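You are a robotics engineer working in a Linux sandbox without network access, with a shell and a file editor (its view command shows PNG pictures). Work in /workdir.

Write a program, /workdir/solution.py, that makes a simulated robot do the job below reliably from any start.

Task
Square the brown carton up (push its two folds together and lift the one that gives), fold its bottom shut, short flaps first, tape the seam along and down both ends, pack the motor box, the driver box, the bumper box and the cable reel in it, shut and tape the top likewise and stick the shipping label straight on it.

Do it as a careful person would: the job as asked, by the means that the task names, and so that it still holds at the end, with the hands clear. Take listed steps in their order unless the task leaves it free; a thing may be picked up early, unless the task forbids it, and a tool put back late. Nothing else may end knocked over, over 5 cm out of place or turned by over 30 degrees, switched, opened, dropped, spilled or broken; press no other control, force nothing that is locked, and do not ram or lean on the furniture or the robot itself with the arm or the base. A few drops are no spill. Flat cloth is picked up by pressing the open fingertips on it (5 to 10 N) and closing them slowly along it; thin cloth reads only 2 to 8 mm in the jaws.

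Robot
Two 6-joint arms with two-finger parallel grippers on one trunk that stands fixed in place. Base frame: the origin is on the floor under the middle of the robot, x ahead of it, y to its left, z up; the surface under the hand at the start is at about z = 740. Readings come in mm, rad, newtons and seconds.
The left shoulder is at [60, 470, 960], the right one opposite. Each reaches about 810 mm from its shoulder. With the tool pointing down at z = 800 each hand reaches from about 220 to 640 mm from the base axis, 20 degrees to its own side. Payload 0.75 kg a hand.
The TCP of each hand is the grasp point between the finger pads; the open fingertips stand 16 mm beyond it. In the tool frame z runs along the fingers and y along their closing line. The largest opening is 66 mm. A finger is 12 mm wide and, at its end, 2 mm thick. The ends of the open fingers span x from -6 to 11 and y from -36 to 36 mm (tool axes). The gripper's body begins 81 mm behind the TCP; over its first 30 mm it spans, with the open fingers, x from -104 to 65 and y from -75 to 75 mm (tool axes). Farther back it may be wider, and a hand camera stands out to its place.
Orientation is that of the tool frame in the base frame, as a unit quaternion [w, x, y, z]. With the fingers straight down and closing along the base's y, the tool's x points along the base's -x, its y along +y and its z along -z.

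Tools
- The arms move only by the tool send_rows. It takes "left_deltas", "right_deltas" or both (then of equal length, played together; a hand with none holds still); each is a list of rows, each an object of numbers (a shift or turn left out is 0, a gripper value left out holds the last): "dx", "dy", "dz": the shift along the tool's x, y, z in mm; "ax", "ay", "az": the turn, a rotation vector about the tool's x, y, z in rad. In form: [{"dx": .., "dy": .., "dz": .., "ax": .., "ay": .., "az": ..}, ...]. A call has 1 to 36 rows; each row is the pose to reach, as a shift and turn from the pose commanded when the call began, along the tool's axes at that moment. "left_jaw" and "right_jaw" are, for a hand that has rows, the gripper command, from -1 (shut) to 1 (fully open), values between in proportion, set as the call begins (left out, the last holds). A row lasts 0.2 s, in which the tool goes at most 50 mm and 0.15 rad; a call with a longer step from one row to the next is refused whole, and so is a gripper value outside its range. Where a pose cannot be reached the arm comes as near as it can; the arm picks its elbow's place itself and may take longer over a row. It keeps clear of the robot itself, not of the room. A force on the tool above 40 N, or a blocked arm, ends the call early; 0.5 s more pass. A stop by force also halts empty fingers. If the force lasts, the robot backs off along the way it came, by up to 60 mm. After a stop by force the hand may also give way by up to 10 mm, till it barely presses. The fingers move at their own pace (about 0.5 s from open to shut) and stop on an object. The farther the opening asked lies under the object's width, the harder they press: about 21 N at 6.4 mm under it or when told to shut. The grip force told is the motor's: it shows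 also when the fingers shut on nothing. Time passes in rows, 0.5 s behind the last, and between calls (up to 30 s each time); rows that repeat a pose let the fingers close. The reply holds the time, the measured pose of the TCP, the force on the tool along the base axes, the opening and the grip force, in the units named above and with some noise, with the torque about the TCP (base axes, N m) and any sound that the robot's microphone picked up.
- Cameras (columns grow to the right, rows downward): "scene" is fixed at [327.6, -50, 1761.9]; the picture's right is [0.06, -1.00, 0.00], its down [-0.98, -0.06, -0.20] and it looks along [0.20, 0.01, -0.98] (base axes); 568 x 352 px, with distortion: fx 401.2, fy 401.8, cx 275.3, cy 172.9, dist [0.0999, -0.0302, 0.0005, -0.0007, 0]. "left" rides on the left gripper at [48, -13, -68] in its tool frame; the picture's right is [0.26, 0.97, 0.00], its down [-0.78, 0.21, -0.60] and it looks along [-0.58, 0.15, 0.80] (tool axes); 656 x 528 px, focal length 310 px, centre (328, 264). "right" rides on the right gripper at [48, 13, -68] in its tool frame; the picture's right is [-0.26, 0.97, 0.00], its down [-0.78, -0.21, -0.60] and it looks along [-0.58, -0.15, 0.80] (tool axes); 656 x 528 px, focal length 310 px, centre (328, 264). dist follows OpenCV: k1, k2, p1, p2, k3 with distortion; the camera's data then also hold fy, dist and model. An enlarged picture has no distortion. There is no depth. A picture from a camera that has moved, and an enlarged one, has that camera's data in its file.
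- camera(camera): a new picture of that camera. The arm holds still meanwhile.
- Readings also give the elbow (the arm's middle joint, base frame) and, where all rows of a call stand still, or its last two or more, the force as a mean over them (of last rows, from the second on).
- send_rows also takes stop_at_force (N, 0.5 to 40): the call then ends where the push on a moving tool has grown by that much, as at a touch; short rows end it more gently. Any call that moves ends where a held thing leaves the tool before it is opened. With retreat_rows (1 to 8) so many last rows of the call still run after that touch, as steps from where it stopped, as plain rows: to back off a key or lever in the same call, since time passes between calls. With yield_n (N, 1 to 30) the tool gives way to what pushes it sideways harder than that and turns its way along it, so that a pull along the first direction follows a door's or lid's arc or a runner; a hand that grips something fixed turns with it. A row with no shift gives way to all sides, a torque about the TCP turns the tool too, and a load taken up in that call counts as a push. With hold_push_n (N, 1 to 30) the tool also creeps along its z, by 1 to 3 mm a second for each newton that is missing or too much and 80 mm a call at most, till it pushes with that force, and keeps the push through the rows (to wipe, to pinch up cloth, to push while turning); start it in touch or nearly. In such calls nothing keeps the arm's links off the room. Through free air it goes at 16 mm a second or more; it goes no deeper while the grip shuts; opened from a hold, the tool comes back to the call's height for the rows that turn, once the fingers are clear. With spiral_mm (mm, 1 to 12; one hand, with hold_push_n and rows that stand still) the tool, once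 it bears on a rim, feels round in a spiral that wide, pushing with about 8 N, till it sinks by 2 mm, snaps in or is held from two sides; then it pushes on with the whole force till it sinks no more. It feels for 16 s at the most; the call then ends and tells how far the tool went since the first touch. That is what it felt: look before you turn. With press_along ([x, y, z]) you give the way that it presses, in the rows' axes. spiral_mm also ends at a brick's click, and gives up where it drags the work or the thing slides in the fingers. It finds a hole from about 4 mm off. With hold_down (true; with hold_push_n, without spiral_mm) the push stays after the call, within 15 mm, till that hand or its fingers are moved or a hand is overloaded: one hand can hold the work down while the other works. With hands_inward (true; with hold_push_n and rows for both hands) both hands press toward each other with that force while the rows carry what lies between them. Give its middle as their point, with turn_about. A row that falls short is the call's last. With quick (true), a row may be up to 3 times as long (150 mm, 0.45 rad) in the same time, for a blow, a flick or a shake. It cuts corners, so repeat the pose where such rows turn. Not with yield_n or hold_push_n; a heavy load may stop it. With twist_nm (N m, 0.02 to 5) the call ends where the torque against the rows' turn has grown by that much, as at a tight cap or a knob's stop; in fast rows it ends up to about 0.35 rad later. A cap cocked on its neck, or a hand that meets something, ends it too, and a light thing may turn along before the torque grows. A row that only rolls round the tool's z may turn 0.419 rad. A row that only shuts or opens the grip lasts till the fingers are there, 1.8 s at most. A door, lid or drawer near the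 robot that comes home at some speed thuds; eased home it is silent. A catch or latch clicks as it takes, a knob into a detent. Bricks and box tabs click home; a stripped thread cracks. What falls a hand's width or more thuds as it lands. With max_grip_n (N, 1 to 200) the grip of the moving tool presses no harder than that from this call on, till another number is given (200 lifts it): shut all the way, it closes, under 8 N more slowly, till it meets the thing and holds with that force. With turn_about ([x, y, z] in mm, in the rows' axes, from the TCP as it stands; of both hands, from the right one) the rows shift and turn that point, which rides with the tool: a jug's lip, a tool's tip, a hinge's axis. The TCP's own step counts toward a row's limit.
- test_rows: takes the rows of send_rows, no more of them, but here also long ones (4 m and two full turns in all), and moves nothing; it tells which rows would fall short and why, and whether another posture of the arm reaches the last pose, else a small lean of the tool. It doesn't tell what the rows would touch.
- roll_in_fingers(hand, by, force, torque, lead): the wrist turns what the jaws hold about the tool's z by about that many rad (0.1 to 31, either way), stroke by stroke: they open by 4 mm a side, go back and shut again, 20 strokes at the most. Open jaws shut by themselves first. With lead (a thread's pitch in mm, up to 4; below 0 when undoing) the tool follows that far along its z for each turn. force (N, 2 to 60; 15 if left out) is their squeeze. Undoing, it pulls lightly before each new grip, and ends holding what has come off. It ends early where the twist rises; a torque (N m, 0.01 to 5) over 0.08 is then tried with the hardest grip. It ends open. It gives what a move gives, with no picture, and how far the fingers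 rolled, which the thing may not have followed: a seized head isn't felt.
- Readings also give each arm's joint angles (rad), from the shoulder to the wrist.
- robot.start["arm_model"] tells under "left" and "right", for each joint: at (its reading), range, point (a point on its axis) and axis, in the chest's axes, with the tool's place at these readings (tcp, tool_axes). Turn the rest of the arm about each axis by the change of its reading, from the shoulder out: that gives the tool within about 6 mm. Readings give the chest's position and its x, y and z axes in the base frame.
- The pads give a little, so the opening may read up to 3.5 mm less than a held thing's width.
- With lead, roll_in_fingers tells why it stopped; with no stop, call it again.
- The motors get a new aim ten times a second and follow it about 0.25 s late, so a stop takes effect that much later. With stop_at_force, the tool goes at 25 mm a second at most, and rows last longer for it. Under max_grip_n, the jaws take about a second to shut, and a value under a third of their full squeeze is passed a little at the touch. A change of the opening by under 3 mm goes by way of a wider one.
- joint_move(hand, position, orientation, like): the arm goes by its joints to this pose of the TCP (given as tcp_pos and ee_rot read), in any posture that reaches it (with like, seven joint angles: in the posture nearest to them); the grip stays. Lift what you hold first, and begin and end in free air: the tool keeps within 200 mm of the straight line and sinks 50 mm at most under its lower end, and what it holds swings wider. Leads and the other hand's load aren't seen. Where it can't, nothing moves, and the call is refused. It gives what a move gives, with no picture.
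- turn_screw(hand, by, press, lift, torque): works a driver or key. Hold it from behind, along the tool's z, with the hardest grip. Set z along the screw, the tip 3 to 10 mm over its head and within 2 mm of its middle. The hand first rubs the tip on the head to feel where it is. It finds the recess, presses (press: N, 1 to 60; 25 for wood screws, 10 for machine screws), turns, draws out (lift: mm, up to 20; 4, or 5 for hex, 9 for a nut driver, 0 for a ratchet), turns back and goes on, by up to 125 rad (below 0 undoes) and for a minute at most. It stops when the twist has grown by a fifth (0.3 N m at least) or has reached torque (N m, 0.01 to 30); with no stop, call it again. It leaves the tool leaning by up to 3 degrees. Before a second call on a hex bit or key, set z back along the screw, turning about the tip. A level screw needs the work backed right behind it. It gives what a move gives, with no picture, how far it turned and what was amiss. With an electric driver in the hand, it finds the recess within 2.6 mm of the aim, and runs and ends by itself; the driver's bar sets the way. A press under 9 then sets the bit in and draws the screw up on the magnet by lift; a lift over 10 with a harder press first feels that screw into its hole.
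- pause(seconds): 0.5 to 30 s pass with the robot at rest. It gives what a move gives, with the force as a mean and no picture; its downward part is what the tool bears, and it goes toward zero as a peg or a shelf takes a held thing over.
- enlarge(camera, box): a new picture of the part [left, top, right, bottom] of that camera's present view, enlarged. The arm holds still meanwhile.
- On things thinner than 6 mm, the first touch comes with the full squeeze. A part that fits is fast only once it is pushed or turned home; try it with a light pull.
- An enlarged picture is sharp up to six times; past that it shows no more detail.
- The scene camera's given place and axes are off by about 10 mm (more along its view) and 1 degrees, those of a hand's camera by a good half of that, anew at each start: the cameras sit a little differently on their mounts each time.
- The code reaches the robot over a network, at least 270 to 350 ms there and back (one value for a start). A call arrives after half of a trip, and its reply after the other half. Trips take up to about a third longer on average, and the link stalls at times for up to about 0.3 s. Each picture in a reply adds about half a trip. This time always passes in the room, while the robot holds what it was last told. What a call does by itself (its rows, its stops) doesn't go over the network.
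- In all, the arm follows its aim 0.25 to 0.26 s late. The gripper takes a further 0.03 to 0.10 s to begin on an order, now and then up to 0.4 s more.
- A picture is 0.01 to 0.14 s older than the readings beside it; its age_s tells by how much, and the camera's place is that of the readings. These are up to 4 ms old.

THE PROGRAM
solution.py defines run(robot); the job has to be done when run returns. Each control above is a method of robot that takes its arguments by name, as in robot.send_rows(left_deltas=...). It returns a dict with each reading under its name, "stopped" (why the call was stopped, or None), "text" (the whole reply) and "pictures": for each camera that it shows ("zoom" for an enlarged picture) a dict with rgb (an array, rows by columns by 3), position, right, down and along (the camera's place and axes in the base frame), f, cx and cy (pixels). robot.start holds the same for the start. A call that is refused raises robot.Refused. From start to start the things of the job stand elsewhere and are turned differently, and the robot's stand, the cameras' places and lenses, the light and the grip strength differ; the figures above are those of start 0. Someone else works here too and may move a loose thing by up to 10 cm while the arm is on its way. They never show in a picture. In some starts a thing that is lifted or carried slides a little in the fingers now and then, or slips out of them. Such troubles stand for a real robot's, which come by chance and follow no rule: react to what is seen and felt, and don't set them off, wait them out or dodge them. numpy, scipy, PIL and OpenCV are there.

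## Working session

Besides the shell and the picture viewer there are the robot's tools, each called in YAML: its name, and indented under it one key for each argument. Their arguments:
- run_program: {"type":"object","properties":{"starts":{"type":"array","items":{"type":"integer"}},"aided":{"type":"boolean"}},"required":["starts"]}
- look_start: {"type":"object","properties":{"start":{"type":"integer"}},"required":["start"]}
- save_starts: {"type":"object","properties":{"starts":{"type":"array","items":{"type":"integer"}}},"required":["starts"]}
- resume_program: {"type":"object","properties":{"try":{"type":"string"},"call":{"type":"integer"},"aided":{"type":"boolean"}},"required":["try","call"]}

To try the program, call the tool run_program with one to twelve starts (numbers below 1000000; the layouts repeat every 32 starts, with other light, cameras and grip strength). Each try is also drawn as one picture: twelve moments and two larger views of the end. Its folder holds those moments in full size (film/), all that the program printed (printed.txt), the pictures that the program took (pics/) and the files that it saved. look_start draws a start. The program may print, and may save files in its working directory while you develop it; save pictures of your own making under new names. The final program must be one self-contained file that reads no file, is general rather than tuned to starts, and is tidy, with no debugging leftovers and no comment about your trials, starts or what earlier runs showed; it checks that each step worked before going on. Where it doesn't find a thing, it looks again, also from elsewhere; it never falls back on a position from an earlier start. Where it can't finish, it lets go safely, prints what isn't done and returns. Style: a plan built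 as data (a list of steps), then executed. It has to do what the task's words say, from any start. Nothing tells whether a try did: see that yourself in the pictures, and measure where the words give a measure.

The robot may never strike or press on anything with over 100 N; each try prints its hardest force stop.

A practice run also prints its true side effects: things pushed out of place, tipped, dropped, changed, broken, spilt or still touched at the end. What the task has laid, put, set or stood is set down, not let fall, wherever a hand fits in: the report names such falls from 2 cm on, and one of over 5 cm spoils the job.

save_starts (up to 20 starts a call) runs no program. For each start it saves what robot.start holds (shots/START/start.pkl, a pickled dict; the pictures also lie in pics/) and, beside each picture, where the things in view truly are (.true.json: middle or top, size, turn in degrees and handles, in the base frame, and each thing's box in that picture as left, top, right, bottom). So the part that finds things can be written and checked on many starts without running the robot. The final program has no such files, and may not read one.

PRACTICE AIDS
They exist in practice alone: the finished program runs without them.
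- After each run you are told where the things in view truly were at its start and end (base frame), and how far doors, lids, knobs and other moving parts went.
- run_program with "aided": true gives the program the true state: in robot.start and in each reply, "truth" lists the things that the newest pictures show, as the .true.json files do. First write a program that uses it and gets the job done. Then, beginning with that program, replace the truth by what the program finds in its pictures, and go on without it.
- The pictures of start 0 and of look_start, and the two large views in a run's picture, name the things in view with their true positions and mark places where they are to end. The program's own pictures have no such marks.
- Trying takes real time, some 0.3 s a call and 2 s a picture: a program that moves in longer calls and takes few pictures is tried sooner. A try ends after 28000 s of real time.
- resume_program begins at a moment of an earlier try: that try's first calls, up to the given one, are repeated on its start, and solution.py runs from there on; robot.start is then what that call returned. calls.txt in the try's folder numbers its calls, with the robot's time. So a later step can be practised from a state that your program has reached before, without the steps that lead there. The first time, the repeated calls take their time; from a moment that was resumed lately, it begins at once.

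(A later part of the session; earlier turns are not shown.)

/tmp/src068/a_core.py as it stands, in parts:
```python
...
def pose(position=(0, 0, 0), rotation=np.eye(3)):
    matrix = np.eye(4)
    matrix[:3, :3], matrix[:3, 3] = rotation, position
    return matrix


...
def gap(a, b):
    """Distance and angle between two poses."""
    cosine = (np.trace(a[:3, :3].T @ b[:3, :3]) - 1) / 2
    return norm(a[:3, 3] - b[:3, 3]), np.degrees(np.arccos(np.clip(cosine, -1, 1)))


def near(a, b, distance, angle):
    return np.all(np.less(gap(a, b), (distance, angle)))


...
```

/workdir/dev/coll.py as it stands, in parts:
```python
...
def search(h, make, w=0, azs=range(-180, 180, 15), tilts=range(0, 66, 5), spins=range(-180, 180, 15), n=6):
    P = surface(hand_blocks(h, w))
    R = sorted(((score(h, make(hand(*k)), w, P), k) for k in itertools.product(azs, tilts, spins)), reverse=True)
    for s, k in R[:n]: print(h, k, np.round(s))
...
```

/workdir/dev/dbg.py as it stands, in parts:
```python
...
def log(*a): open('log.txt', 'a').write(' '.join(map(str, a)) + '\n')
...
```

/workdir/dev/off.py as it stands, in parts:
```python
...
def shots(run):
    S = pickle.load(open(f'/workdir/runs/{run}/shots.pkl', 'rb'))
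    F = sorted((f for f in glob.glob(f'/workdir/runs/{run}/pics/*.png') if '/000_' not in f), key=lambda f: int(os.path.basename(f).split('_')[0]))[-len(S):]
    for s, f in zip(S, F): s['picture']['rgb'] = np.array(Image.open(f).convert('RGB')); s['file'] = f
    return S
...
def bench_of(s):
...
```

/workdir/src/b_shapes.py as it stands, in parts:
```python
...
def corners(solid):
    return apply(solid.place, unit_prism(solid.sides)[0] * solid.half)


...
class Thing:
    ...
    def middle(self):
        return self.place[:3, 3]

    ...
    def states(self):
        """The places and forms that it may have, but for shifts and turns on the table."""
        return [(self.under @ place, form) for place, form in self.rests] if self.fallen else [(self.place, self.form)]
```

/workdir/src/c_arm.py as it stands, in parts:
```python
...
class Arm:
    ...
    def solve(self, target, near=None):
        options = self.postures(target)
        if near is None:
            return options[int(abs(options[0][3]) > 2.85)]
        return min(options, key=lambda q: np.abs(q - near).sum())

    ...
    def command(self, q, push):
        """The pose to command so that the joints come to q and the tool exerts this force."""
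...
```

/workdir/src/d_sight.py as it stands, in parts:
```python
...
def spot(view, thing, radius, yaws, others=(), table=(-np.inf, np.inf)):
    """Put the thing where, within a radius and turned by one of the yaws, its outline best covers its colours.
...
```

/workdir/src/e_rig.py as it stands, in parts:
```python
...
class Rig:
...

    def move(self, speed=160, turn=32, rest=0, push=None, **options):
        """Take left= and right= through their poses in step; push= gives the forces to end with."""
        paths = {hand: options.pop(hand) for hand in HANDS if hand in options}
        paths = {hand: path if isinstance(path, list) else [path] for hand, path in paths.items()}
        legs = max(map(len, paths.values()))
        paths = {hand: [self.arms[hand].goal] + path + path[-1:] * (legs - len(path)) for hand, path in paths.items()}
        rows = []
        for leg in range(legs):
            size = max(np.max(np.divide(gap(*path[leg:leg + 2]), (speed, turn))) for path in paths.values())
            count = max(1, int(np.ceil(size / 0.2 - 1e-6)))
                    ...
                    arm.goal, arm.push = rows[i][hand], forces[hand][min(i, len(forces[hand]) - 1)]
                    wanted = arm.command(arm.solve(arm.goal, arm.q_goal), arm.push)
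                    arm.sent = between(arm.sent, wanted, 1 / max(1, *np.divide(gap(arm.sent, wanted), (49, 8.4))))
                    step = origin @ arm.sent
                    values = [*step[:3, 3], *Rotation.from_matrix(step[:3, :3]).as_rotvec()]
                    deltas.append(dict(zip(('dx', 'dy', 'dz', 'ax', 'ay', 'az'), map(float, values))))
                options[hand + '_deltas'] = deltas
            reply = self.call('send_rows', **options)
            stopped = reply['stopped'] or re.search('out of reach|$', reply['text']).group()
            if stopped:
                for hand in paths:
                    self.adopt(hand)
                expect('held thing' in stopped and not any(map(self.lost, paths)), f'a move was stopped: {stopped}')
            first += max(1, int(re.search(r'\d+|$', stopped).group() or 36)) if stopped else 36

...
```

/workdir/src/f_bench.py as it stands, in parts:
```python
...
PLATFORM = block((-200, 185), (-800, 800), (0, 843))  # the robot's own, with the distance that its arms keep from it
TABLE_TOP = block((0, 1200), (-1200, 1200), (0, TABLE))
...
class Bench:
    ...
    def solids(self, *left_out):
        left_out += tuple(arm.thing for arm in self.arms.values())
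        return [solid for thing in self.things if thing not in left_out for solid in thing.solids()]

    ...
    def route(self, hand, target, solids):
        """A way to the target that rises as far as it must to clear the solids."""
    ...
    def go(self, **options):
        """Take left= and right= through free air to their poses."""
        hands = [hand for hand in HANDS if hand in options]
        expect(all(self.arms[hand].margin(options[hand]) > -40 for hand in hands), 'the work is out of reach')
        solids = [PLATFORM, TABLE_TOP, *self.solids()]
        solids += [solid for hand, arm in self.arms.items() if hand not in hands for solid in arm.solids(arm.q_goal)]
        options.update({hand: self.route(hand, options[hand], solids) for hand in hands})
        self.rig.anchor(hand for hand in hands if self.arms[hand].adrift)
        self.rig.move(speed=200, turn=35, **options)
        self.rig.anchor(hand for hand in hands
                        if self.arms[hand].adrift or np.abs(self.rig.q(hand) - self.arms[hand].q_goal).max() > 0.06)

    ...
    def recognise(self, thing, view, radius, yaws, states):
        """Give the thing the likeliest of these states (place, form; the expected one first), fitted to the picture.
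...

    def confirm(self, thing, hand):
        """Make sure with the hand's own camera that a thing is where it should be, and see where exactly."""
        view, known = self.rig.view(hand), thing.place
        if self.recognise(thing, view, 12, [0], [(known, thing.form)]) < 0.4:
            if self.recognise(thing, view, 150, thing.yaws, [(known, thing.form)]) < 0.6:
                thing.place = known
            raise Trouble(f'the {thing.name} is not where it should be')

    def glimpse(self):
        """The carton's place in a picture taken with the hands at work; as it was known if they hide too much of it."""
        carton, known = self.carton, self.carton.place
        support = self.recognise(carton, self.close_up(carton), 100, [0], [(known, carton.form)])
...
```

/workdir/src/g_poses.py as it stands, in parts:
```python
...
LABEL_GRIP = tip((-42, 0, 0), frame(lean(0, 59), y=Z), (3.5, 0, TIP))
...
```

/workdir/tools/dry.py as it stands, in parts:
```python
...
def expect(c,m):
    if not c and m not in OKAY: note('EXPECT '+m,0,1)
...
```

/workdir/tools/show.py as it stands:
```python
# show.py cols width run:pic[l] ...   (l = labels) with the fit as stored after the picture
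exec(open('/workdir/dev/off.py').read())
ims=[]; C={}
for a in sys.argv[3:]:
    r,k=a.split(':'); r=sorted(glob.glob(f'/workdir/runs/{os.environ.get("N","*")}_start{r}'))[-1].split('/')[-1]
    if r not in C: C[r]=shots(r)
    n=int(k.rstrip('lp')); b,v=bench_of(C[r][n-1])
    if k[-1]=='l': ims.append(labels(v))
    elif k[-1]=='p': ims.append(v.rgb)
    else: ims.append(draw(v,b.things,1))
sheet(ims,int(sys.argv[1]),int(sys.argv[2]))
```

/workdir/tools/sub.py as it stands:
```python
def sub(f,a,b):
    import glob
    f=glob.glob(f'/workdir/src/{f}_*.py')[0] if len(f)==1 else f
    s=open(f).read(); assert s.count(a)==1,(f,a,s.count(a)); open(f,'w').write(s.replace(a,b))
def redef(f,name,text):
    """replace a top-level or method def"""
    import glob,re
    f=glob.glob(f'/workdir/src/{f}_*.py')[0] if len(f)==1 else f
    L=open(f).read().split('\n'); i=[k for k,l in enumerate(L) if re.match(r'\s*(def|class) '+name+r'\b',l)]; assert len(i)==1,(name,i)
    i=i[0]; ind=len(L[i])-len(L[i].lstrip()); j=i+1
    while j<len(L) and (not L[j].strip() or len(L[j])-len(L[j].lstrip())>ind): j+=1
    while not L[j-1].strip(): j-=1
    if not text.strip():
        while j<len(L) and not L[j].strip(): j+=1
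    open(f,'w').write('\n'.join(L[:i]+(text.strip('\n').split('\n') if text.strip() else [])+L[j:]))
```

```bash
cd /workdir && grep -n "tape gun" runs/080_start80/log.txt | head -3; grep -B1 "SEEN.*tape gun" runs/080_start80/log.txt | head -2; N=080 python3 tools/show.py 3 480 80:1p 80:1l 80:47 80:47l 80:14 80:48; cat dev/off.py
```

```text
29:   SEEN scene 0.60 tape gun [528,-524,769] ERR [69.8,-14.1,0.0] yaw -43 tilt 0
156:   SEEN scene 0.59 tape gun [529,-525,769] ERR [70.6,-14.5,0.0] yaw -42 tilt 0
159:   SEEN right 0.12 tape gun [528,-525,769] ERR [69.6,-15.4,0.0] yaw -43 tilt 0
   PIC 17 n=27 scene survey:1292
   SEEN scene 0.60 tape gun [528,-524,769] ERR [69.8,-14.1,0.0] yaw -43 tilt 0
# offline helpers: exec(open('dev/off.py').read())
import os; os.environ['OMP_NUM_THREADS'] = os.environ['OPENBLAS_NUM_THREADS'] = '1'
import glob, pickle, json, time, sys
from PIL import Image
for _f in sorted(glob.glob('/workdir/src/[a-y]_*.py')): exec(compile(open(_f).read(), _f, 'exec'))
np.set_printoptions(precision=1, suppress=True, linewidth=200)
def things(s):
    T = {}
    for c in ('scene', 'left', 'right'):
        for t in json.load(open(f'/workdir/shots/{s}/pics/000_{c}.true.json'))['things']: T[t['name']] = t
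    return T
def start(s): return pickle.load(open(f'/workdir/shots/{s}/start.pkl', 'rb'))
class Stub:
    def __init__(s, st): s.start = st
def shots(run):
    S = pickle.load(open(f'/workdir/runs/{run}/shots.pkl', 'rb'))
    F = sorted((f for f in glob.glob(f'/workdir/runs/{run}/pics/*.png') if '/000_' not in f), key=lambda f: int(os.path.basename(f).split('_')[0]))[-len(S):]
    for s, f in zip(S, F): s['picture']['rgb'] = np.array(Image.open(f).convert('RGB')); s['file'] = f
    return S
def sheet(ims, cols, w, out='/workdir/v/a.png'):
    ims = [np.dstack([np.uint8(np.clip(i, 0, 1) * 255)] * 3) if i.ndim == 2 else i for i in ims]
    ims = [cv2.resize(i, (w, i.shape[0] * w // i.shape[1]), interpolation=cv2.INTER_AREA) for i in ims]
    rows = [ims[i:i + cols] for i in range(0, len(ims), cols)]
    W = np.zeros((sum(max(len(i) for i in r) for r in rows), w * cols, 3), np.uint8); y = 0
    for r in rows:
        for k, i in enumerate(r): W[y:y + len(i), k * w:k * w + w] = i
        y += max(len(i) for i in r)
    Image.fromarray(W).save(out)
def true_flat(T):
    t = T['brown carton inside']; return flat_pose(*t['top'][:2], TABLE, t['yaw'] + 90) @ pose((42, 0, 0))
os.system('rm -f /workdir/v/a.png')
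def mkview(rig, s):
    r = s['reading']; v = View(s['camera'], s['picture'], {h: np.delete(r[h + '_joint angles'], 2) for h in HANDS}, {h: r[h + '_width'] for h in HANDS}); v.rgb = s['picture']['rgb']; v.truth = {t['name']: t for t in s.get('truth') or []}
    return rig.develop(v)
PAL = np.uint8([(200, 200, 150), (150, 150, 120), (130, 80, 30), (255, 255, 255), (255, 120, 200), (0, 80, 255), (255, 0, 0), (255, 140, 0), (0, 200, 0), (0, 0, 0)])
def labels(v): return np.uint8(PAL[v.colours] * (1 - .5 * v.hidden[..., None]) + v.hidden[..., None] * (0, 60, 60))
def draw(v, ts, k=2, crop=None):
    im = cv2.resize(v.rgb, None, fx=k, fy=k, interpolation=cv2.INTER_CUBIC); P = []
    for t in ts:
        e = Edges(v, t, 2, False, [s for o in ts if o is not t for s in o.solids()]); P += list(e.pixels)
        for p, ok in zip(e.pixels, np.any((e.weights > .2) & (abs(e.offsets) < 1.3), 1)): cv2.circle(im, tuple(np.int32(np.round((p + .5) * k - .5))), k // 2 + 1, (0, 255, 0) if ok else (255, 0, 255), -1)
    if crop and P:
        c = (np.min(P, 0) + np.max(P, 0)) / 2 * k; r = int(np.ptp(P, axis=0).max() * k * .6); im = cv2.getRectSubPix(im, (2 * r, 2 * r), tuple(np.round(c) + .5))
    return im
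def bench_of(s):
    d = pickle.loads(s['state']); st = dict(d['reading']); st['pictures'] = dict(scene=dict(d['scene'], rgb=np.zeros((352, 568, 3), np.uint8)))
    b = Bench(Rig(Stub(st))); T = {t.name: t for t in (b.carton, b.leaflet, b.feeder, b.gun, b.label, *b.goods.values())}
    for n, (p, f) in d['things'].items(): T[n].place, T[n].form = p, f
    b.things = [T[n] for n in d['on']]; b.__dict__.update(d['bench']); b.rig.set_errors(d['errors']); b.rig.table_tones = d['tones']
    for h, a in d['arms'].items(): b.arms[h].__dict__.update(a, thing=T.get(a['thing']))
    for h, a in b.arms.items():
        if a.thing: a.thing.place = b.rig.where(h) @ inv(a.grip)
    return b, mkview(b.rig, s)
import re
_d = open('/workdir/dev/dbg.py').read(); exec(_d[_d.index('SIDES = '):_d.index('def versus')])
def full_carton(v, b):
    """true place and form of the carton in a shot, in the program's own frame (fitted)"""
    try: K, f = true_carton(v.truth)
    except Exception: return None, None
    if K is None or sum(n.startswith('brown carton') for n in v.truth) < 5: return None, None
    return K, np.where(np.isnan(f), b.carton.form, f)Traceback (most recent call last):
  File "/workdir/tools/show.py", line 8, in <module>
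    if k[-1]=='l': ims.append(labels(v))
                              ~~~~~~^^^
  File "<string>", line 36, in labels
TypeError: 'NoneType' object is not subscriptable
```

View /workdir/v/a.png

```text
The path /workdir/v/a.png does not exist. Please provide a valid path.
```

```bash
cd /workdir && cat src/d_sight.py
```

```text
# ---------------------------------------------------------------- pictures

# Logarithms of red over green, blue over green and brightness, less those of the table.
COLOURS = dict(table=(0, 0, -0.1), shade=(0.035, -0.05, -0.7), brown=(0.12, -0.11, -0.55), white=(-0.08, 0.19, 0.1),
               pink=(0.24, 0.28, -0.3), blue=(-0.55, 0.7, -0.7), red=(0.9, 0.08, -1.1), orange=(0.36, -0.55, -0.6),
               green=(-0.7, 0, -0.7), dark=(-0.1, 0.22, -1.5))


def sample(image, pixels, outside=None):
    """The image's values at a table of pixels."""
    border = dict(borderMode=cv2.BORDER_REPLICATE) if outside is None else dict(borderValue=(outside,) * 3)
    return cv2.remap(np.float32(image), np.float32(np.clip(pixels, -9, 9999)), None, cv2.INTER_LINEAR, **border)


def painted(shape, point_sets):
    """A mask of the convex hulls of these sets of pixels."""
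    mask = np.zeros(shape, np.uint8)
    for points in point_sets:
        cv2.fillConvexPoly(mask, cv2.convexHull(np.int32(np.clip(points, -3e4, 3e4) * 8)), 1, shift=3)
    return mask


def grown(mask, pixels):
    return cv2.dilate(np.uint8(mask), np.ones((2 * pixels + 1,) * 2, np.uint8))


class View:
    """A picture, the lens and place of the camera that took it, and how the arms stood."""

    def __init__(self, camera, picture, q, widths):
        self.camera, self.q, self.widths = camera, q, widths
        self.place = self.told = pose(picture['position'], frame(vec(*picture['along']), x=vec(*picture['right'])))
        self.focal = vec(picture['f'], picture.get('fy') or picture['f'])
        self.centre = vec(picture['cx'], picture['cy']) - 0.5
        self.dist = None if picture.get('dist') is None else vec(*picture['dist'])
        red, green, blue = cv2.split(np.log(cv2.GaussianBlur(np.float32(picture['rgb']), (0, 0), 0.8) + 4))
        self.tones, self.shape = np.dstack([red - green, blue - green, green]), green.shape
        self.shades = np.sqrt(cv2.GaussianBlur(np.float32(picture['rgb']), (0, 0), 0.7) / 128)
        self.colours = self.dim = self.hidden = None

    def distort(self, plain):
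        if self.dist is None:
            return plain
        k1, k2, p1, p2, k3 = self.dist
        x, y = plain[..., 0], plain[..., 1]
        r = np.minimum(x * x + y * y, 2)
        gain = 1 + r * (k1 + r * (k2 + r * k3))
        return np.stack([x * gain + 2 * p1 * x * y + p2 * (r + 2 * x * x),
                         y * gain + 2 * p2 * x * y + p1 * (r + 2 * y * y)], -1)

    def pixels(self, points):
        local = (points - self.place[:3, 3]) @ self.place[:3, :3]
        return self.centre + self.focal * self.distort(local[..., :2] / np.maximum(local[..., 2:], 1.0))

    def tones_at(self, points):
        tones = sample(self.tones, self.pixels(points)[None], np.nan)[0]
        return tones[np.isfinite(tones[:, 0])]

    def sort_colours(self, table):
        """Name each pixel's colour. The exposure changes, so the table's brightness is brought up to date."""
        bare = norm(self.tones[..., :2] - table[:2], axis=2) < 0.04
        if bare.mean() > 0.03:
            table[2] = np.percentile(self.tones[bare, 2], 65)
        self.dim = self.tones[..., 2] < table[2] - 0.9
        weighed = np.float32((self.tones - table) * (1, 0.8, 0.15))
        self.colours = np.argmin([np.square(weighed - np.float32(vec(*colour) * (1, 0.8, 0.15))).sum(2)
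                                  for colour in COLOURS.values()], 0)

    def coloured(self, *names):
        return np.isin(self.colours, [list(COLOURS).index(name) for name in names])

    def mask_out(self, parts):
        ahead = [part for part in parts if np.median((part - self.place[:3, 3]) @ self.place[:3, 2]) > 20]
        body = painted(self.shape, map(self.pixels, ahead))
        black = np.uint8(self.coloured('dark') | (self.camera in HANDS) & self.dim & ~self.coloured('red', 'blue')) & grown(body, 30)
        black = cv2.morphologyEx(black, cv2.MORPH_OPEN, np.ones((5, 5), np.uint8)) | 1 - grown(1 - body, 10)
        self.hidden = grown(cv2.morphologyEx(black, cv2.MORPH_CLOSE, np.ones((9, 9), np.uint8)), 3)

    def on_level(self, points, z):
        """Where the lines of sight through these points meet a level plane."""
        eye = self.place[:3, 3]
        return eye + (points - eye) * ((z - eye[2]) / np.minimum(points[..., 2:] - eye[2], -1))


def grid(low, high, step, z):
    x, y = np.meshgrid(np.arange(low[0], high[0], step), np.arange(low[1], high[1], step))
    return np.dstack([x, y, 0 * x + z])


def spot(view, thing, radius, yaws, others=(), table=(-np.inf, np.inf)):
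    """Put the thing where, within a radius and turned by one of the yaws, its outline best covers its colours.

    Returns how well it does, up to 1. What is covered, in shade or beyond the table counts for little.
    """
    z, solids = thing.middle[2], thing.solids()
    size = max(norm(view.on_level(corners(solid), z) - thing.middle, axis=1).max() for solid in solids)
    step = max(1.5, size / 50)
    half, rim = int(1.2 * size / step) + 8, 4
    reach = half + int(radius / step)
    points = grid(thing.middle - reach * step, thing.middle + (reach + 0.5) * step, step, z)
    taken = painted(view.shape, [view.pixels(corners(solid)) for solid in others])
    own = np.where(view.hidden | grown(taken, 2) | view.coloured('shade'), 0.3, view.coloured(*thing.colours))
    own, best = sample(own, view.pixels(points), 0.3), (-1, thing.place)
    ground = view.on_level(points, TABLE)[..., :2]
    own[np.any((ground < table[0]) | (ground > table[1]), 2)] *= 1 if 'red' in thing.colours else 0.3
    for yaw in yaws:
        turn = flat_pose(*thing.middle, yaw) @ pose(-thing.middle)
        inside = painted((2 * half + 1,) * 2, [(view.on_level(corners(solid), z) - thing.middle)[:, :2] / step + half
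                                               for solid in moved(turn, solids)])
        around = grown(inside, rim) - inside
        scores = cv2.matchTemplate(own, np.float32(inside / inside.sum() - around / around.sum()), cv2.TM_CCORR)
        _, score, _, (column, row) = cv2.minMaxLoc(scores)
        if score > best[0]:
            best = score, pose(points[row + half, column + half] - thing.middle) @ turn @ thing.place
    thing.place = best[1]
    return best[0]


def outline(view, solids, others, spacing=7):
    """Points on the edges in view: the solid that each belongs to, its place in it, and the edge's normal in the picture."""
    eye, rows = view.place[:3, 3], []
    for index, solid in enumerate(solids):
        ends, normals, (a, b, one, other) = unit_prism(solid.sides)
        facing = normals @ (within(solid, eye) / solid.half) > 1
        smooth = (solid.sides > 4) & (other < solid.sides)
        shown = np.where(smooth, facing[one] ^ facing[other], facing[one] | facing[other])
        a, b = ends[a[shown]] * solid.half, ends[b[shown]] * solid.half
        first, last = (ray / norm(ray, axis=1, keepdims=True) for ray in (a - within(solid, eye), b - within(solid, eye)))
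        run = np.cumsum(np.append(0, norm(first - last, axis=1) * view.focal[0]))
        edge, share = np.divmod(np.interp(np.arange(spacing / 2, run[-1], spacing), run, np.arange(len(run))), 1)
        a, b = a[np.int32(edge)], b[np.int32(edge)]
        local = a + (b - a) * share[:, None]
        rows.append(np.column_stack([0 * edge + index, local / solid.half, apply(solid.place, local),
                                     apply(solid.place, local + (b - a) / 100)]))
    rows = np.vstack(rows)
    index, points = np.int32(rows[:, 0]), rows[:, 4:7]
    pixels = view.pixels(points)
    along = view.pixels(rows[:, 7:]) - pixels
    keep = np.all((pixels > 3) & (pixels < vec(*view.shape[::-1]) - 4), 1)
    keep[keep] = view.hidden[tuple(np.int32(pixels[keep].T[::-1]))] == 0
    for number, solid in enumerate([*solids, *others]):
        normals = unit_prism(solid.sides)[1] / (solid.half + 0.3)
        start = within(solid, points) @ normals.T
        slope = normals @ within(solid, eye) - start + 1e-12
        crossing = (1 - start) / slope
        keep &= (index == number) | (np.where(slope < 0, crossing, 0).max(1, initial=0)
                                     > np.where(slope > 0, crossing, 1).min(1, initial=1))
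    return index[keep], rows[keep, 1:4], along[keep, ::-1] * (1, -1) / norm(along[keep], axis=1, keepdims=True)


class Edges:
    """The edges that a picture shows within reach of those of a thing: of its colours, or of any kind."""

    def __init__(self, view, thing, reach, by_colour, others):
        solids = thing.solids()
        self.view, self.thing = view, thing
        self.index, self.local, self.normals = outline(view, solids, others)
        self.pixels = view.pixels(self.points(solids))
        self.offsets = self.weights = np.zeros((0, 2 * reach + 1))
        if not len(self.index):
            return
        steps = np.arange(-reach - 4, reach + 5)
        lines = self.pixels[:, None] + self.normals[:, None] * steps[:, None]
        strip = [lines + self.normals[:, None, ::-1] * (k, -k) for k in (-2.5, -1.2, 0, 1.2, 2.5)]
        if by_colour:
            inside = sample(painted(view.shape, [view.pixels(corners(solid)) for solid in solids]), lines)
            own = cv2.GaussianBlur(np.float32(view.coloured(*thing.colours)), (0, 0), 1.5)
            profile = np.mean([sample(own, line) for line in strip], 0)
            strength = (profile[:, 6:] - profile[:, :-6]) * np.round(inside[:, [reach + 6]] - inside[:, [reach + 2]])
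            faint, clear = 0.4, 0.8
        else:
            profile = np.mean([sample(view.shades, line) for line in strip], 0)
            change = profile[:, 4:-2] - profile[:, 2:-4]
            strength = norm(2.5 * change - 1.5 * change.mean(2, keepdims=True), axis=2)
            faint, clear = 0.025, 0.08
        before, here, after = strength[:, :-2], strength[:, 1:-1], strength[:, 2:]
        peak = (here > before) & (here >= after) & (sample(view.hidden, lines[:, 4:-4], 1) == 0)
        self.offsets = steps[4:-4] + peak * (after - before) / np.maximum(4 * here - 2 * before - 2 * after, 1e-6)
        self.weights = peak * np.clip((here - faint) / (clear - faint), 0, 1)

    def points(self, solids):
        places = np.array([solid.place * [*solid.half, 1] for solid in solids])[self.index]
        return np.einsum('nij,nj->ni', places[:, :3, :3], self.local) + places[:, :3, 3]

    def shifts(self, solids):
        return np.sum((self.view.pixels(self.points(solids)) - self.pixels) * self.normals, 1)


COARSE, FINE = ((14, True), (6, False), (3, False)), ((8, False), (4, False))
NEAR_BY = ((14, False), (6, False), (3, False))


def adjust(sightings, change, spread, rounds, others=(), first=None):
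    """Find the numbers, likely to lie within spread, with which change() brings the things' edges onto the pictures'.

    Returns the share of the edge points of each sighting (view, thing) that the picture bears out.
    """
    things = list(dict.fromkeys(thing for _, thing in sightings))
    axes = np.diag(spread)[np.asarray(spread) > 0]
    value = np.zeros(len(axes)) if first is None else first / spread

    def shifts(trial):
        change(trial @ axes)
        solids = {thing: thing.solids() for thing in things}
        return np.concatenate([edges.shifts(solids[edges.thing]) for edges in found])

    for reach, by_colour in rounds:
        found = [Edges(view, thing, reach, by_colour,
                       [*others, *(solid for other in things if other is not thing for solid in other.solids())])
                 for view, thing in sightings]
        offsets, weights = np.vstack([edges.offsets for edges in found]), np.vstack([edges.weights for edges in found])
        slopes = np.column_stack([shifts(value + 1e-4 * axis) * 1e4 for axis in np.eye(len(axes))])
        step = np.zeros(len(axes))
        for blur in np.geomspace(0.6 * reach, max(0.7, reach / 8), 12):
            pull = weights * np.exp(-0.5 * ((offsets - (slopes @ step)[:, None]) / blur) ** 2)
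            total = pull.sum(1) + 1e-9
            weighed = slopes.T * (total / (total + 0.2) / (2 + blur ** 2))
            step = np.linalg.solve(weighed @ slopes + np.eye(len(axes)), weighed @ ((pull * offsets).sum(1) / total) - value)
        value += step
        misses = np.abs(offsets - shifts(value)[:, None])
    borne = np.any((weights > 0.2) & (misses < 1.3), 1)
    return [part.sum() / max(len(part), 12) for part in np.split(borne, np.cumsum([len(e.index) for e in found])[:-1])]


def refine(thing, views, spread=(10, 10, 0, 0, 0, 0.1), form_spread=0, rounds=COARSE, others=()):
    """Fit a thing's place (shifts in mm, turns in rad) and form to these pictures."""
    place, form = thing.place, thing.form

    def change(numbers):
        thing.place = pose(place[:3, 3]) @ small_pose(numbers[:6]) @ pose(rotation=place[:3, :3])
        thing.form = form + numbers[6:]

    return np.mean(adjust([(view, thing) for view in views], change, [*spread, *(0 * form + form_spread)], rounds, others))


def calibrate(rig, sightings, rounds):
    """Fit the errors of the joints' zeros and of the cameras' places, together with the places of the things seen."""
    places = {thing: thing.place for _, thing in sightings}
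    views = list(dict.fromkeys(view for view, _ in sightings))

    def change(numbers):
        rig.set_errors(numbers[:36])
        for (thing, place), (x, y, yaw) in zip(places.items(), numbers[36:].reshape(-1, 3)):
            thing.place = flat_pose(*(place[:3, 3] + (x, y, 0)), yaw) @ pose(rotation=place[:3, :3])
        for view, play in zip(views, numbers[-6 * len(views):].reshape(-1, 6)):
            view.place = rig.camera_place(view) @ small_pose(play * (view.camera in HANDS))

    arm = [0.015, 0.005, 0.005, 0.04, 0.04, 0.06, 5, 5, 3, 5, 5, 5, 0.01, 0.01, 0.01]
    spread = arm * 2 + [10, 10, 15, 0.017, 0.017, 0.017] + [40, 40, 5] * len(places) + ([0.4] * 3 + [0.002] * 3) * len(views)
    return adjust(sightings, change, spread, rounds, first=np.pad(rig.errors, (0, len(spread) - 36)))
```

```bash
cd /workdir && N=080 python3 tools/show.py 3 480 80:1p 80:47 80:47l 80:14 80:48; sed -n 1,40p runs/080_start80/log.txt | grep -v "^  \[" | cut -c1-120 | tail -18
```

```text
   PIC 13 n=22 left survey:1282
   PIC 14 n=23 right survey:1282
   PIC 15 n=24 scene survey:1285
   PIC 16 n=26 scene survey:1292
   SEEN scene 0.98 label feeder [644,111,816] ERR [4.8,-6.5,0.5] yaw -0 tilt 0
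   PIC 17 n=27 scene survey:1292
   SEEN scene 0.60 tape gun [528,-524,769] ERR [69.8,-14.1,0.0] yaw -43 tilt 0
   PIC 18 n=28 scene survey:1292
   SEEN scene 0.95 bumper box [431,85,756] ERR [5.9,-4.0,0.0] yaw -0 tilt 0
   PIC 19 n=29 scene survey:1292
   SEEN scene 0.97 driver box [350,212,751] ERR [6.9,-4.0,0.0] yaw -1 tilt 0
   PIC 20 n=30 scene survey:1292
   SEEN scene 0.88 motor box [463,278,759] ERR [7.6,-5.1,0.0] yaw -1 tilt 0
   PIC 21 n=31 scene survey:1292
   SEEN scene 0.94 cable reel [524,172,757] ERR [6.3,-6.0,0.0] yaw -38 tilt 0
== 1 clear the way call 31 t=53
   PIC 22 n=32 scene find_flat:1325
   SEEN scene 0.95 bumper box [431,86,756] ERR [5.7,-3.0,0.0] yaw -0 tilt 0Traceback (most recent call last):
  File "/workdir/tools/show.py", line 10, in <module>
    else: ims.append(draw(v,b.things,1))
                     ~~~~^^^^^^^^^^^^^^
  File "<string>", line 40, in draw
  File "/workdir/src/d_sight.py", line 157, in __init__
    self.index, self.local, self.normals = outline(view, solids, others)
                                           ~~~~~~~^^^^^^^^^^^^^^^^^^^^^^
  File "/workdir/src/d_sight.py", line 140, in outline
    keep[keep] = view.hidden[tuple(np.int32(pixels[keep].T[::-1]))] == 0
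                 ~~~~~~~~~~~^^^^^^^^^^^^^^^^^^^^^^^^^^^^^^^^^^^^^^^
TypeError: 'NoneType' object is not subscriptable
```

View /workdir/v/a.png

```text
The path /workdir/v/a.png does not exist. Please provide a valid path.
```

```bash
cd /workdir && N=080 python3 tools/show.py 3 480 80:1p 80:47 80:47l 80:14p 80:48
```

```text
(no output)
```

View /workdir/v/a.png

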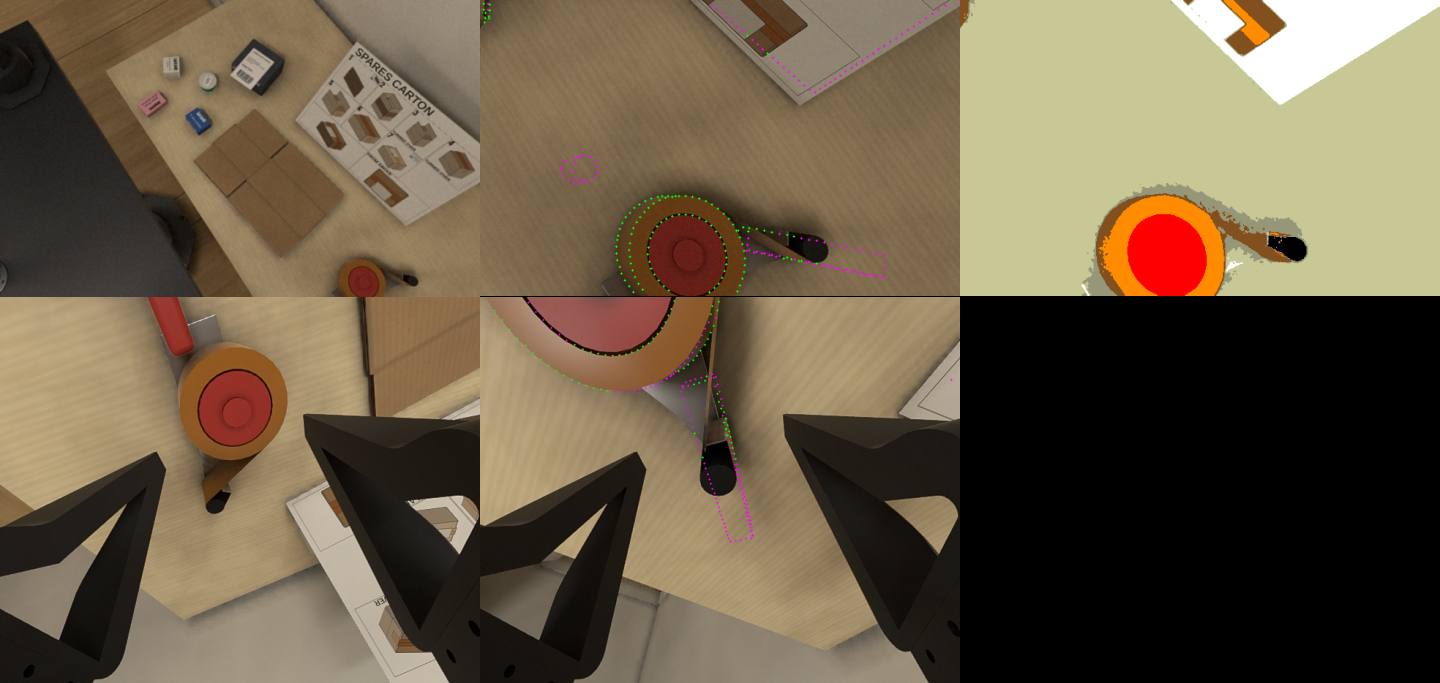

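```bash
cd /workdir && grep -B5 -A9 "FAILED the fingers" runs/080_start113/log.txt | grep -v withdraw | cut -c1-150; awk '/^== 19 /{f=1} f' runs/080_start113/log.txt | grep -v withdraw | head -22 | cut -c1-260; grep -o "out of reach.\{0,330\}" runs/080_start113/calls.txt | head -2; grep -n "LABEL_GRIP =" -A12 src/g_poses.py
```

```text
  [51 t=108] pick:1354 |l [364,114,832] e[-0.7,-1.6,-0.2] F[-4,6,2] w66
   PIC 32 n=52 left confirm:985
   SEEN left 0.47 motor box [359,136,759] ERR [6.3,-10.8,0.0] yaw 1 tilt 0
  [53 t=110] pick:1356 |l [361,134,770] e[0.8,0.7,-1.5] F[1,0,2] w66
  [54 t=112] pick:1357 |l [361,134,769] e[0.4,1.1,-2.9] F[0,0,2] w0
FAILED the fingers have missed the motor box
== 1 clear the way call 59 t=124
   PIC 33 n=60 scene find_flat:1325
   SEEN scene 0.56 motor box [275,89,759] ERR [4.0,-1.9,0.0] yaw 0 tilt 0
  [61 t=126] find_flat:1325 |l [250,579,1081] e[-1.0,-1.5,1.2] F[3,1,2] w25 |r [248,-581,1080] e[-2.0,-1.0,-0.5] F[2,-2,2] w66
== 19 take the label call 409 t=990
  [410 t=998] take_label:1857 |l [254,577,1081] e[3.9,-2.9,1.4] F[4,2,4] w66 |r [250,-581,1081] e[-0.6,-1.2,1.3] F[3,-1,2] w66
   PIC 132 n=411 scene take_label:1858
   SEEN scene 0.96 label feeder [550,287,816] ERR [-0.3,3.2,0.5] yaw 1 tilt 0
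   TEXT 412 take_label:1859 left hand out of reach, approached as far as the arm can: row 14 (row 14: the arm can't take that pose from this posture; short by 17.0 mm and 0.087 rad)
  [412 t=1003] take_label:1859 |l [490,439,877] e[0.0,0.0,0.0] F[1,-2,1] w22
FAILED a move was stopped: out of reach
== 19 take the label call 418 t=1015
  [419 t=1016] take_label:1857 |l [249,580,1081] e[-1.7,-0.3,1.3] F[0,0,-4] w48 |r [249,-582,1081] e[-1.6,-1.6,0.7] F[3,-2,2] w66
   PIC 133 n=420 scene take_label:1858
   SEEN scene 0.96 label feeder [550,287,816] ERR [-0.3,3.2,0.5] yaw 1 tilt 0
  [421 t=1022] take_label:1859 |l [467,317,826] e[-0.5,0.6,2.4] F[2,-1,4] w22
  [422 t=1024] take_label:1860 |l [498,305,826] e[1.6,-0.1,1.8] F[-4,2,2] w22
  [423 t=1026] take_label:1861 |l [502,304,833] e[5.5,-1.0,9.7] F[-11,5,12] w0
  [424 t=1029] take_label:1862 |l [459,318,905] e[-0.4,-1.4,0.8] F[5,-1,-4] w0
  [425 t=1034] take_label:1864 |l [400,-128,941] e[-3.3,-2.3,2.0] F[0,0,2] w0
   PIC 134 n=426 scene take_label:1865
== 20 stick the label on call 426 t=1034
   PIC 135 n=427 scene stick_label:1874
   SEEN scene 0.69 brown carton [446,-124,790] h-45 [88,90,90,90,90,90,90,90,90] ERR [4.1,1.3,-0.0] 0.9deg z[0.0,0.0,1.0] true [87,-99,90,90,90,90,90,90,90]
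  [428 t=1039] stick_label:1877 |l [399,-127,936] e[-3.8,-1.5,-2.4] F[-2,5,0] w0 |r [492,-210,907] e[-3.1,1.6,-0.2] F[-9,-4,0] w52
   PIC 136 n=429 scene glimpse:994
105:LABEL_GRIP = tip((-42, 0, 0), frame(lean(0, 59), y=Z), (3.5, 0, TIP))
106-
107-
108-def label_spot(carton):
109-    return top_frame(carton.place) @ pose((0, -28, 2.5))
110-
111-
112-def laying(spot, angle):
113-    """The hand with the label, which slopes down from it at about this angle."""
114-    return spot @ pose((99 - 97 * cos(angle), 0, 97 * sin(angle))) @ LABEL_GRIP
115-
116-
117-def dabbing(spot, stations):
```

```bash
cd /workdir && cat > /tmp/t.py <<'E'
exec(open('/workdir/dev/off.py').read())
S=shots('080_start113'); b,v=bench_of(S[131]); a=b.arms['left']
T=b.feeder.place @ pose(-32 * X) @ LABEL_GRIP
R=b.route('left',T,[PLATFORM,TABLE_TOP,*b.solids()]); q=a.q_goal
np.set_printoptions(precision=2)
for p in R: q=a.solve(p,q); print(p[:3,3].round(), q, a.solve(a.command(q,0*X),q)[3:])
E
python3 /tmp/t.py; grep -h -A1 "confirm:" runs/0{74,80,68}_*/log.txt | grep SEEN | awk '{print $4, $3}' | sort | awk '{a[$1]=a[$1]" "$2} END{for(k in a) print k, a[k]}' | sed 's/ 1.00//g; s/ 0.9[0-9]//g'; grep "^412" runs/080_start113/calls.txt | cut -c1-200
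```

```text
[ 251.  580. 1080.] [-0.5  -0.46  1.96 -0.06  1.64 -0.55] [-0.11  1.63 -0.56]
[ 279.  583. 1061.] [-0.45 -0.42  1.98 -0.06  1.51 -0.61] [-0.11  1.49 -0.64]
[ 307.  583. 1043.] [-0.4  -0.37  2.01 -0.06  1.37 -0.66] [-0.12  1.35 -0.69]
[ 334.  580. 1024.] [-0.35 -0.32  2.03 -0.06  1.24 -0.72] [-0.12  1.22 -0.75]
[ 360.  574. 1006.] [-0.3  -0.27  2.06 -0.06  1.11 -0.78] [-0.13  1.09 -0.81]
[383. 565. 988.] [-0.25 -0.22  2.09 -0.07  0.98 -0.84] [-0.13  0.96 -0.87]
[405. 554. 970.] [-0.21 -0.17  2.11 -0.07  0.85 -0.89] [-0.13  0.82 -0.92]
[425. 540. 953.] [-0.16 -0.12  2.14 -0.07  0.71 -0.95] [-0.13  0.69 -0.98]
[443. 524. 937.] [-0.11 -0.08  2.17 -0.07  0.58 -1.01] [-0.14  0.56 -1.03]
[458. 506. 921.] [-0.06 -0.03  2.19 -0.07  0.45 -1.07] [-0.14  0.43 -1.09]
[470. 487. 906.] [-0.01  0.02  2.22 -0.08  0.32 -1.12] [-0.15  0.29 -1.14]
[480. 467. 892.] [ 0.04  0.07  2.25 -0.08  0.19 -1.18] [-0.16  0.16 -1.19]
[486. 446. 878.] [ 0.09  0.12  2.27 -0.08  0.05 -1.24] [-0.24  0.03 -1.17]
[490. 424. 866.] [ 0.13  0.17  2.3  -0.08 -0.08 -1.3 ] [-0.09 -0.1  -1.38]
[491. 401. 855.] [ 0.18  0.21  2.33 -0.09 -0.21 -1.35] [-0.12 -0.24 -1.41]
[489. 379. 846.] [ 0.23  0.26  2.35 -0.09 -0.34 -1.41] [-0.13 -0.37 -1.46]
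[484. 358. 837.] [ 0.28  0.31  2.38 -0.09 -0.47 -1.47] [-0.14 -0.5  -1.51]
[477. 337. 830.] [ 0.33  0.36  2.41 -0.09 -0.61 -1.53] [-0.14 -0.63 -1.57]
[467. 317. 824.] [ 0.38  0.41  2.43 -0.09 -0.74 -1.58] [-0.14 -0.76 -1.62]
[467. 317. 824.] [ 0.38  0.41  2.43 -0.09 -0.74 -1.58] [-0.14 -0.76 -1.62]
tape  -0.01 0.01 0.01 0.03 0.03 0.06 0.06 0.08 0.12 0.76 0.79 0.79 0.80 0.80 0.81 0.81 0.82 0.82 0.82 0.82 0.82 0.83 0.84 0.84 0.84 0.84 0.84 0.84 0.84 0.85 0.85 0.85 0.85 0.85 0.85 0.86 0.86 0.87 0.87 0.87 0.87 0.87 0.87 0.87 0.88 0.88 0.88 0.88 0.88 0.88 0.89 0.89 0.89 0.89 0.89 0.89 0.89 0.89 0.89 0.89 0.89
driver  -0.03 -0.22 0.73 0.73 0.76 0.77 0.82 0.82 0.85 0.87 0.88 0.89
motor  -0.02 -0.31 -0.35 0.47 0.58 0.62 0.63 0.72 0.73 0.76 0.77 0.78 0.85 0.87 0.88 0.89 0.89
bumper  -0.11 0.51 0.63 0.67 0.70 0.71 0.72 0.73 0.74 0.78 0.79 0.79 0.84 0.88
cable  0.60 0.63 0.65 0.65 0.68 0.70 0.74 0.75 0.76 0.83 0.86 0.87 0.89 0.89
412 1003.3 s send_rows
```

```bash
cd /workdir && grep -A1 "confirm:" runs/0{74,80,68}_*/log.txt | grep -B1 -E "SEEN (left|right) 0\.[456]" | grep -v "^--" | paste - - | awk '{print $1,$3,$10,$11,$12,$15}' | sed 's/runs.//; s/.log.txt://'; N=080 python3 tools/show.py 3 400 113:32 113:32l 113:33
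```

```text
074_start150 129 0.60 cable reel [1.7,-6.9,0.0]
074_start23 109 0.65 cable reel [4.4,-3.3,0.0]
080_start113 32 0.47 motor box [6.3,-10.8,0.0]
080_start113 105 0.68 cable reel [-0.1,1.6,0.0]
080_start27 27 0.58 motor box [0.4,3.3,0.0]
080_start27 74 0.51 bumper box [-3.0,6.6,0.0]
068_start41 27 0.65 cable reel [-3.5,0.7,0.0]
068_start47 23 0.63 motor box [-9.8,0.6,0.0]
068_start47 27 0.63 bumper box [-8.9,-1.4,0.0]
068_start47 80 0.63 cable reel [-6.5,-0.5,0.0]
068_start70 27 0.62 motor box [-8.7,-1.0,0.0]
068_start70 41 0.67 bumper box [-7.1,-1.4,0.0]
```

View /workdir/v/a.png

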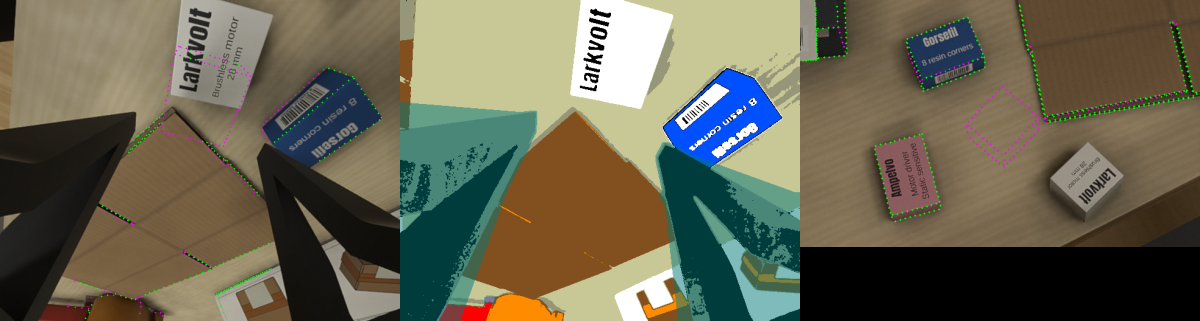

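```bash
cd /workdir && sed -i 's/\.fallen/.astray/g' src/*.py dev/dbg.py && grep -n "fallen" src/*.py; python3 - <<'E'
exec(open('tools/sub.py').read())
redef('f','confirm','''
    def confirm(self, thing, hand):
        """Make sure with the hand's own camera that a thing is where it should be, and see where exactly."""
        view, known = self.rig.view(hand), thing.place
        support = self.recognise(thing, view, 12, [0], thing.states())
        if support < 0.75:
            support = max(support, self.recognise(thing, view, 150, thing.yaws, thing.states()))
        if support < 0.45:
            thing.place, thing.astray = known, True
        expect(near(thing.place, known, 20, 15) and not thing.astray, f'the {thing.name} is not where it should be')
''')
sub('e','def move(self, speed=160, turn=32, rest=0, push=None, **options):\n        """Take left= and right= through their poses in step; push= gives the forces to end with."""',
 'def move(self, speed=160, turn=32, rest=0, push=None, harmless=\'held thing\', **options):\n        """Take left= and right= through their poses in step, going on after harmless stops. push gives the forces to end with."""')
sub('e',"re.search('out of reach|$', reply['text'])","re.search(r'out of reach\\D*\\d*|$', reply['text'])")
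sub('e',"expect('held thing' in stopped and not","expect(re.search(harmless, stopped) and not")
sub('f',"self.rig.move(speed=200, turn=35, **options)","self.rig.move(speed=200, turn=35, harmless='held thing|out of reach', **options)")
E
cat > tools/confirms.py <<'E'
exec(open('/workdir/dev/off.py').read())
for R in sys.argv[1:]:
  for r in sorted(glob.glob(f'/workdir/runs/{R}_start*')):
    r=r.split('/')[-1]; L=open(f'/workdir/runs/{r}/log.txt').read()
    todo=re.findall(r'PIC (\d+) n=\d+ \w+ confirm:\d+\n +SEEN \w+ (\S+) (\w+ \w+)',L)
    if not todo: continue
    S=shots(r)
    for n,old,name in todo:
        if float(old)>.8: continue
        b,v=bench_of(S[int(n)-1]); t=b.gun if name=='tape gun' else b.goods[name]; b.rig.view=lambda h:v; k=t.place
        try: b.confirm(t,v.camera); o='ok'
        except Trouble: o='MOVED astray' if t.astray else 'MOVED'
        if o!='ok' or float(old)<.6 or gap(k,t.place)[0]>5: print(r,n,old,name,o,np.round(gap(k,t.place)),flush=True)
E
python3 tools/confirms.py 080 > /tmp/a.txt & python3 tools/confirms.py 074 068; wait; cat /tmp/a.txt
```

```text
src/h_steps.py:63:    """Grip a fallen thing from above and roll it by most of a quarter turn. It settles a little farther on."""
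src/h_steps.py:82:    """Find a thing, and turn it the right way up if it has fallen on another side."""
074_start118 125 -0.22 driver box MOVED astray [0. 0.]
074_start3 23 -0.31 motor box MOVED [93.  5.]
074_start96 87 -0.02 motor box MOVED astray [0. 0.]
068_start51 23 -0.11 bumper box MOVED astray [0. 0.]
068_start85 109 0.08 tape gun MOVED astray [0. 0.]
068_start85 111 0.01 tape gun MOVED astray [0. 0.]
068_start85 113 0.03 tape gun MOVED astray [0. 0.]
068_start85 115 -0.01 tape gun MOVED astray [0. 0.]
080_start113 32 0.47 motor box MOVED [30.  3.]
080_start128 27 -0.03 driver box MOVED [70.  3.]
080_start26 23 -0.35 motor box MOVED astray [0. 0.]
080_start27 27 0.58 motor box MOVED [ 3. 91.]
080_start27 74 0.51 bumper box ok [0. 0.]
080_start80 48 0.12 tape gun MOVED astray [0. 0.]
080_start80 52 0.03 tape gun MOVED astray [0. 0.]
080_start80 56 0.06 tape gun MOVED astray [0. 0.]
080_start80 60 0.06 tape gun MOVED astray [0. 0.]
080_start80 64 0.01 tape gun MOVED astray [0. 0.]
```

```bash
cd /workdir && python3 - <<'E'
exec(open('tools/sub.py').read())
sub('f',"self.recognise(thing, view, 150, thing.yaws, thing.states())","self.recognise(thing, view, 150, range(-40, 41, 10), thing.states())")
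E
N=080 python3 tools/show.py 4 350 27:27 27:27l 27:74 27:74l
```

```text
(no output)
```

View /workdir/v/a.png

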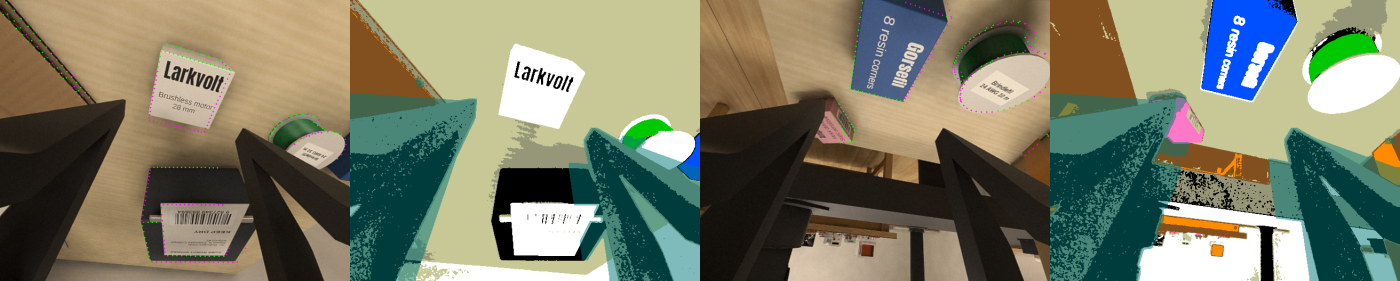

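```bash
cd /workdir && sed -e 's/if float(old)>.8: continue/if float(old)>.86: continue/' -e '/try: b.confirm/,$d' tools/confirms.py > /tmp/c.py; cat >> /tmp/c.py <<'E'
        s=b.recognise(t,v,12,[0],t.states()); hi=[x for x in b.solids(t) if corners(x)[:, 2].max() > t.middle[2]]
        print(name[:3],f'{s:.2f}/{spot(v,t,0,[0],hi,b.table):.2f}',flush=True)
E
python3 /tmp/c.py 080 > /tmp/a.txt & python3 /tmp/c.py 074 068 > /tmp/b.txt; wait; sort /tmp/a.txt /tmp/b.txt | awk '{a[$1]=a[$1]" "$2} END{for(k in a) print k, a[k]}'
```

```text
cab  0.60/0.90 0.63/0.91 0.65/0.87 0.65/0.88 0.68/0.86 0.70/0.85 0.74/0.89 0.75/0.88 0.76/0.83 0.83/0.89 0.86/0.87
bum  -0.11/-0.05 0.51/0.60 0.63/0.57 0.67/0.68 0.70/0.67 0.71/0.64 0.72/0.58 0.73/0.49 0.74/0.64 0.78/0.49 0.79/0.69 0.79/0.70 0.84/0.78
dri  -0.03/-0.00 -0.22/-0.06 0.73/0.56 0.73/0.60 0.76/0.63 0.77/0.77 0.82/0.58 0.82/0.93 0.85/0.80
mot  -0.02/-0.01 -0.31/-0.02 -0.35/-0.00 0.47/0.44 0.58/0.68 0.62/0.85 0.63/0.76 0.72/0.68 0.73/0.87 0.76/0.86 0.77/0.89 0.78/0.62 0.85/0.80
tap  -0.01/0.08 0.01/0.06 0.01/0.07 0.03/0.05 0.03/0.10 0.06/0.07 0.06/0.08 0.08/0.10 0.12/0.06 0.76/0.30 0.79/0.34 0.79/0.34 0.80/0.30 0.80/0.34 0.81/0.34 0.81/0.36 0.82/0.29 0.82/0.30 0.82/0.32 0.82/0.33 0.82/0.34 0.83/0.37 0.84/0.29 0.84/0.30 0.84/0.30 0.84/0.33 0.84/0.33 0.84/0.33 0.84/0.34 0.85/0.29 0.85/0.29 0.85/0.29 0.85/0.29 0.85/0.33 0.85/0.33 0.86/0.31 0.86/0.32
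```

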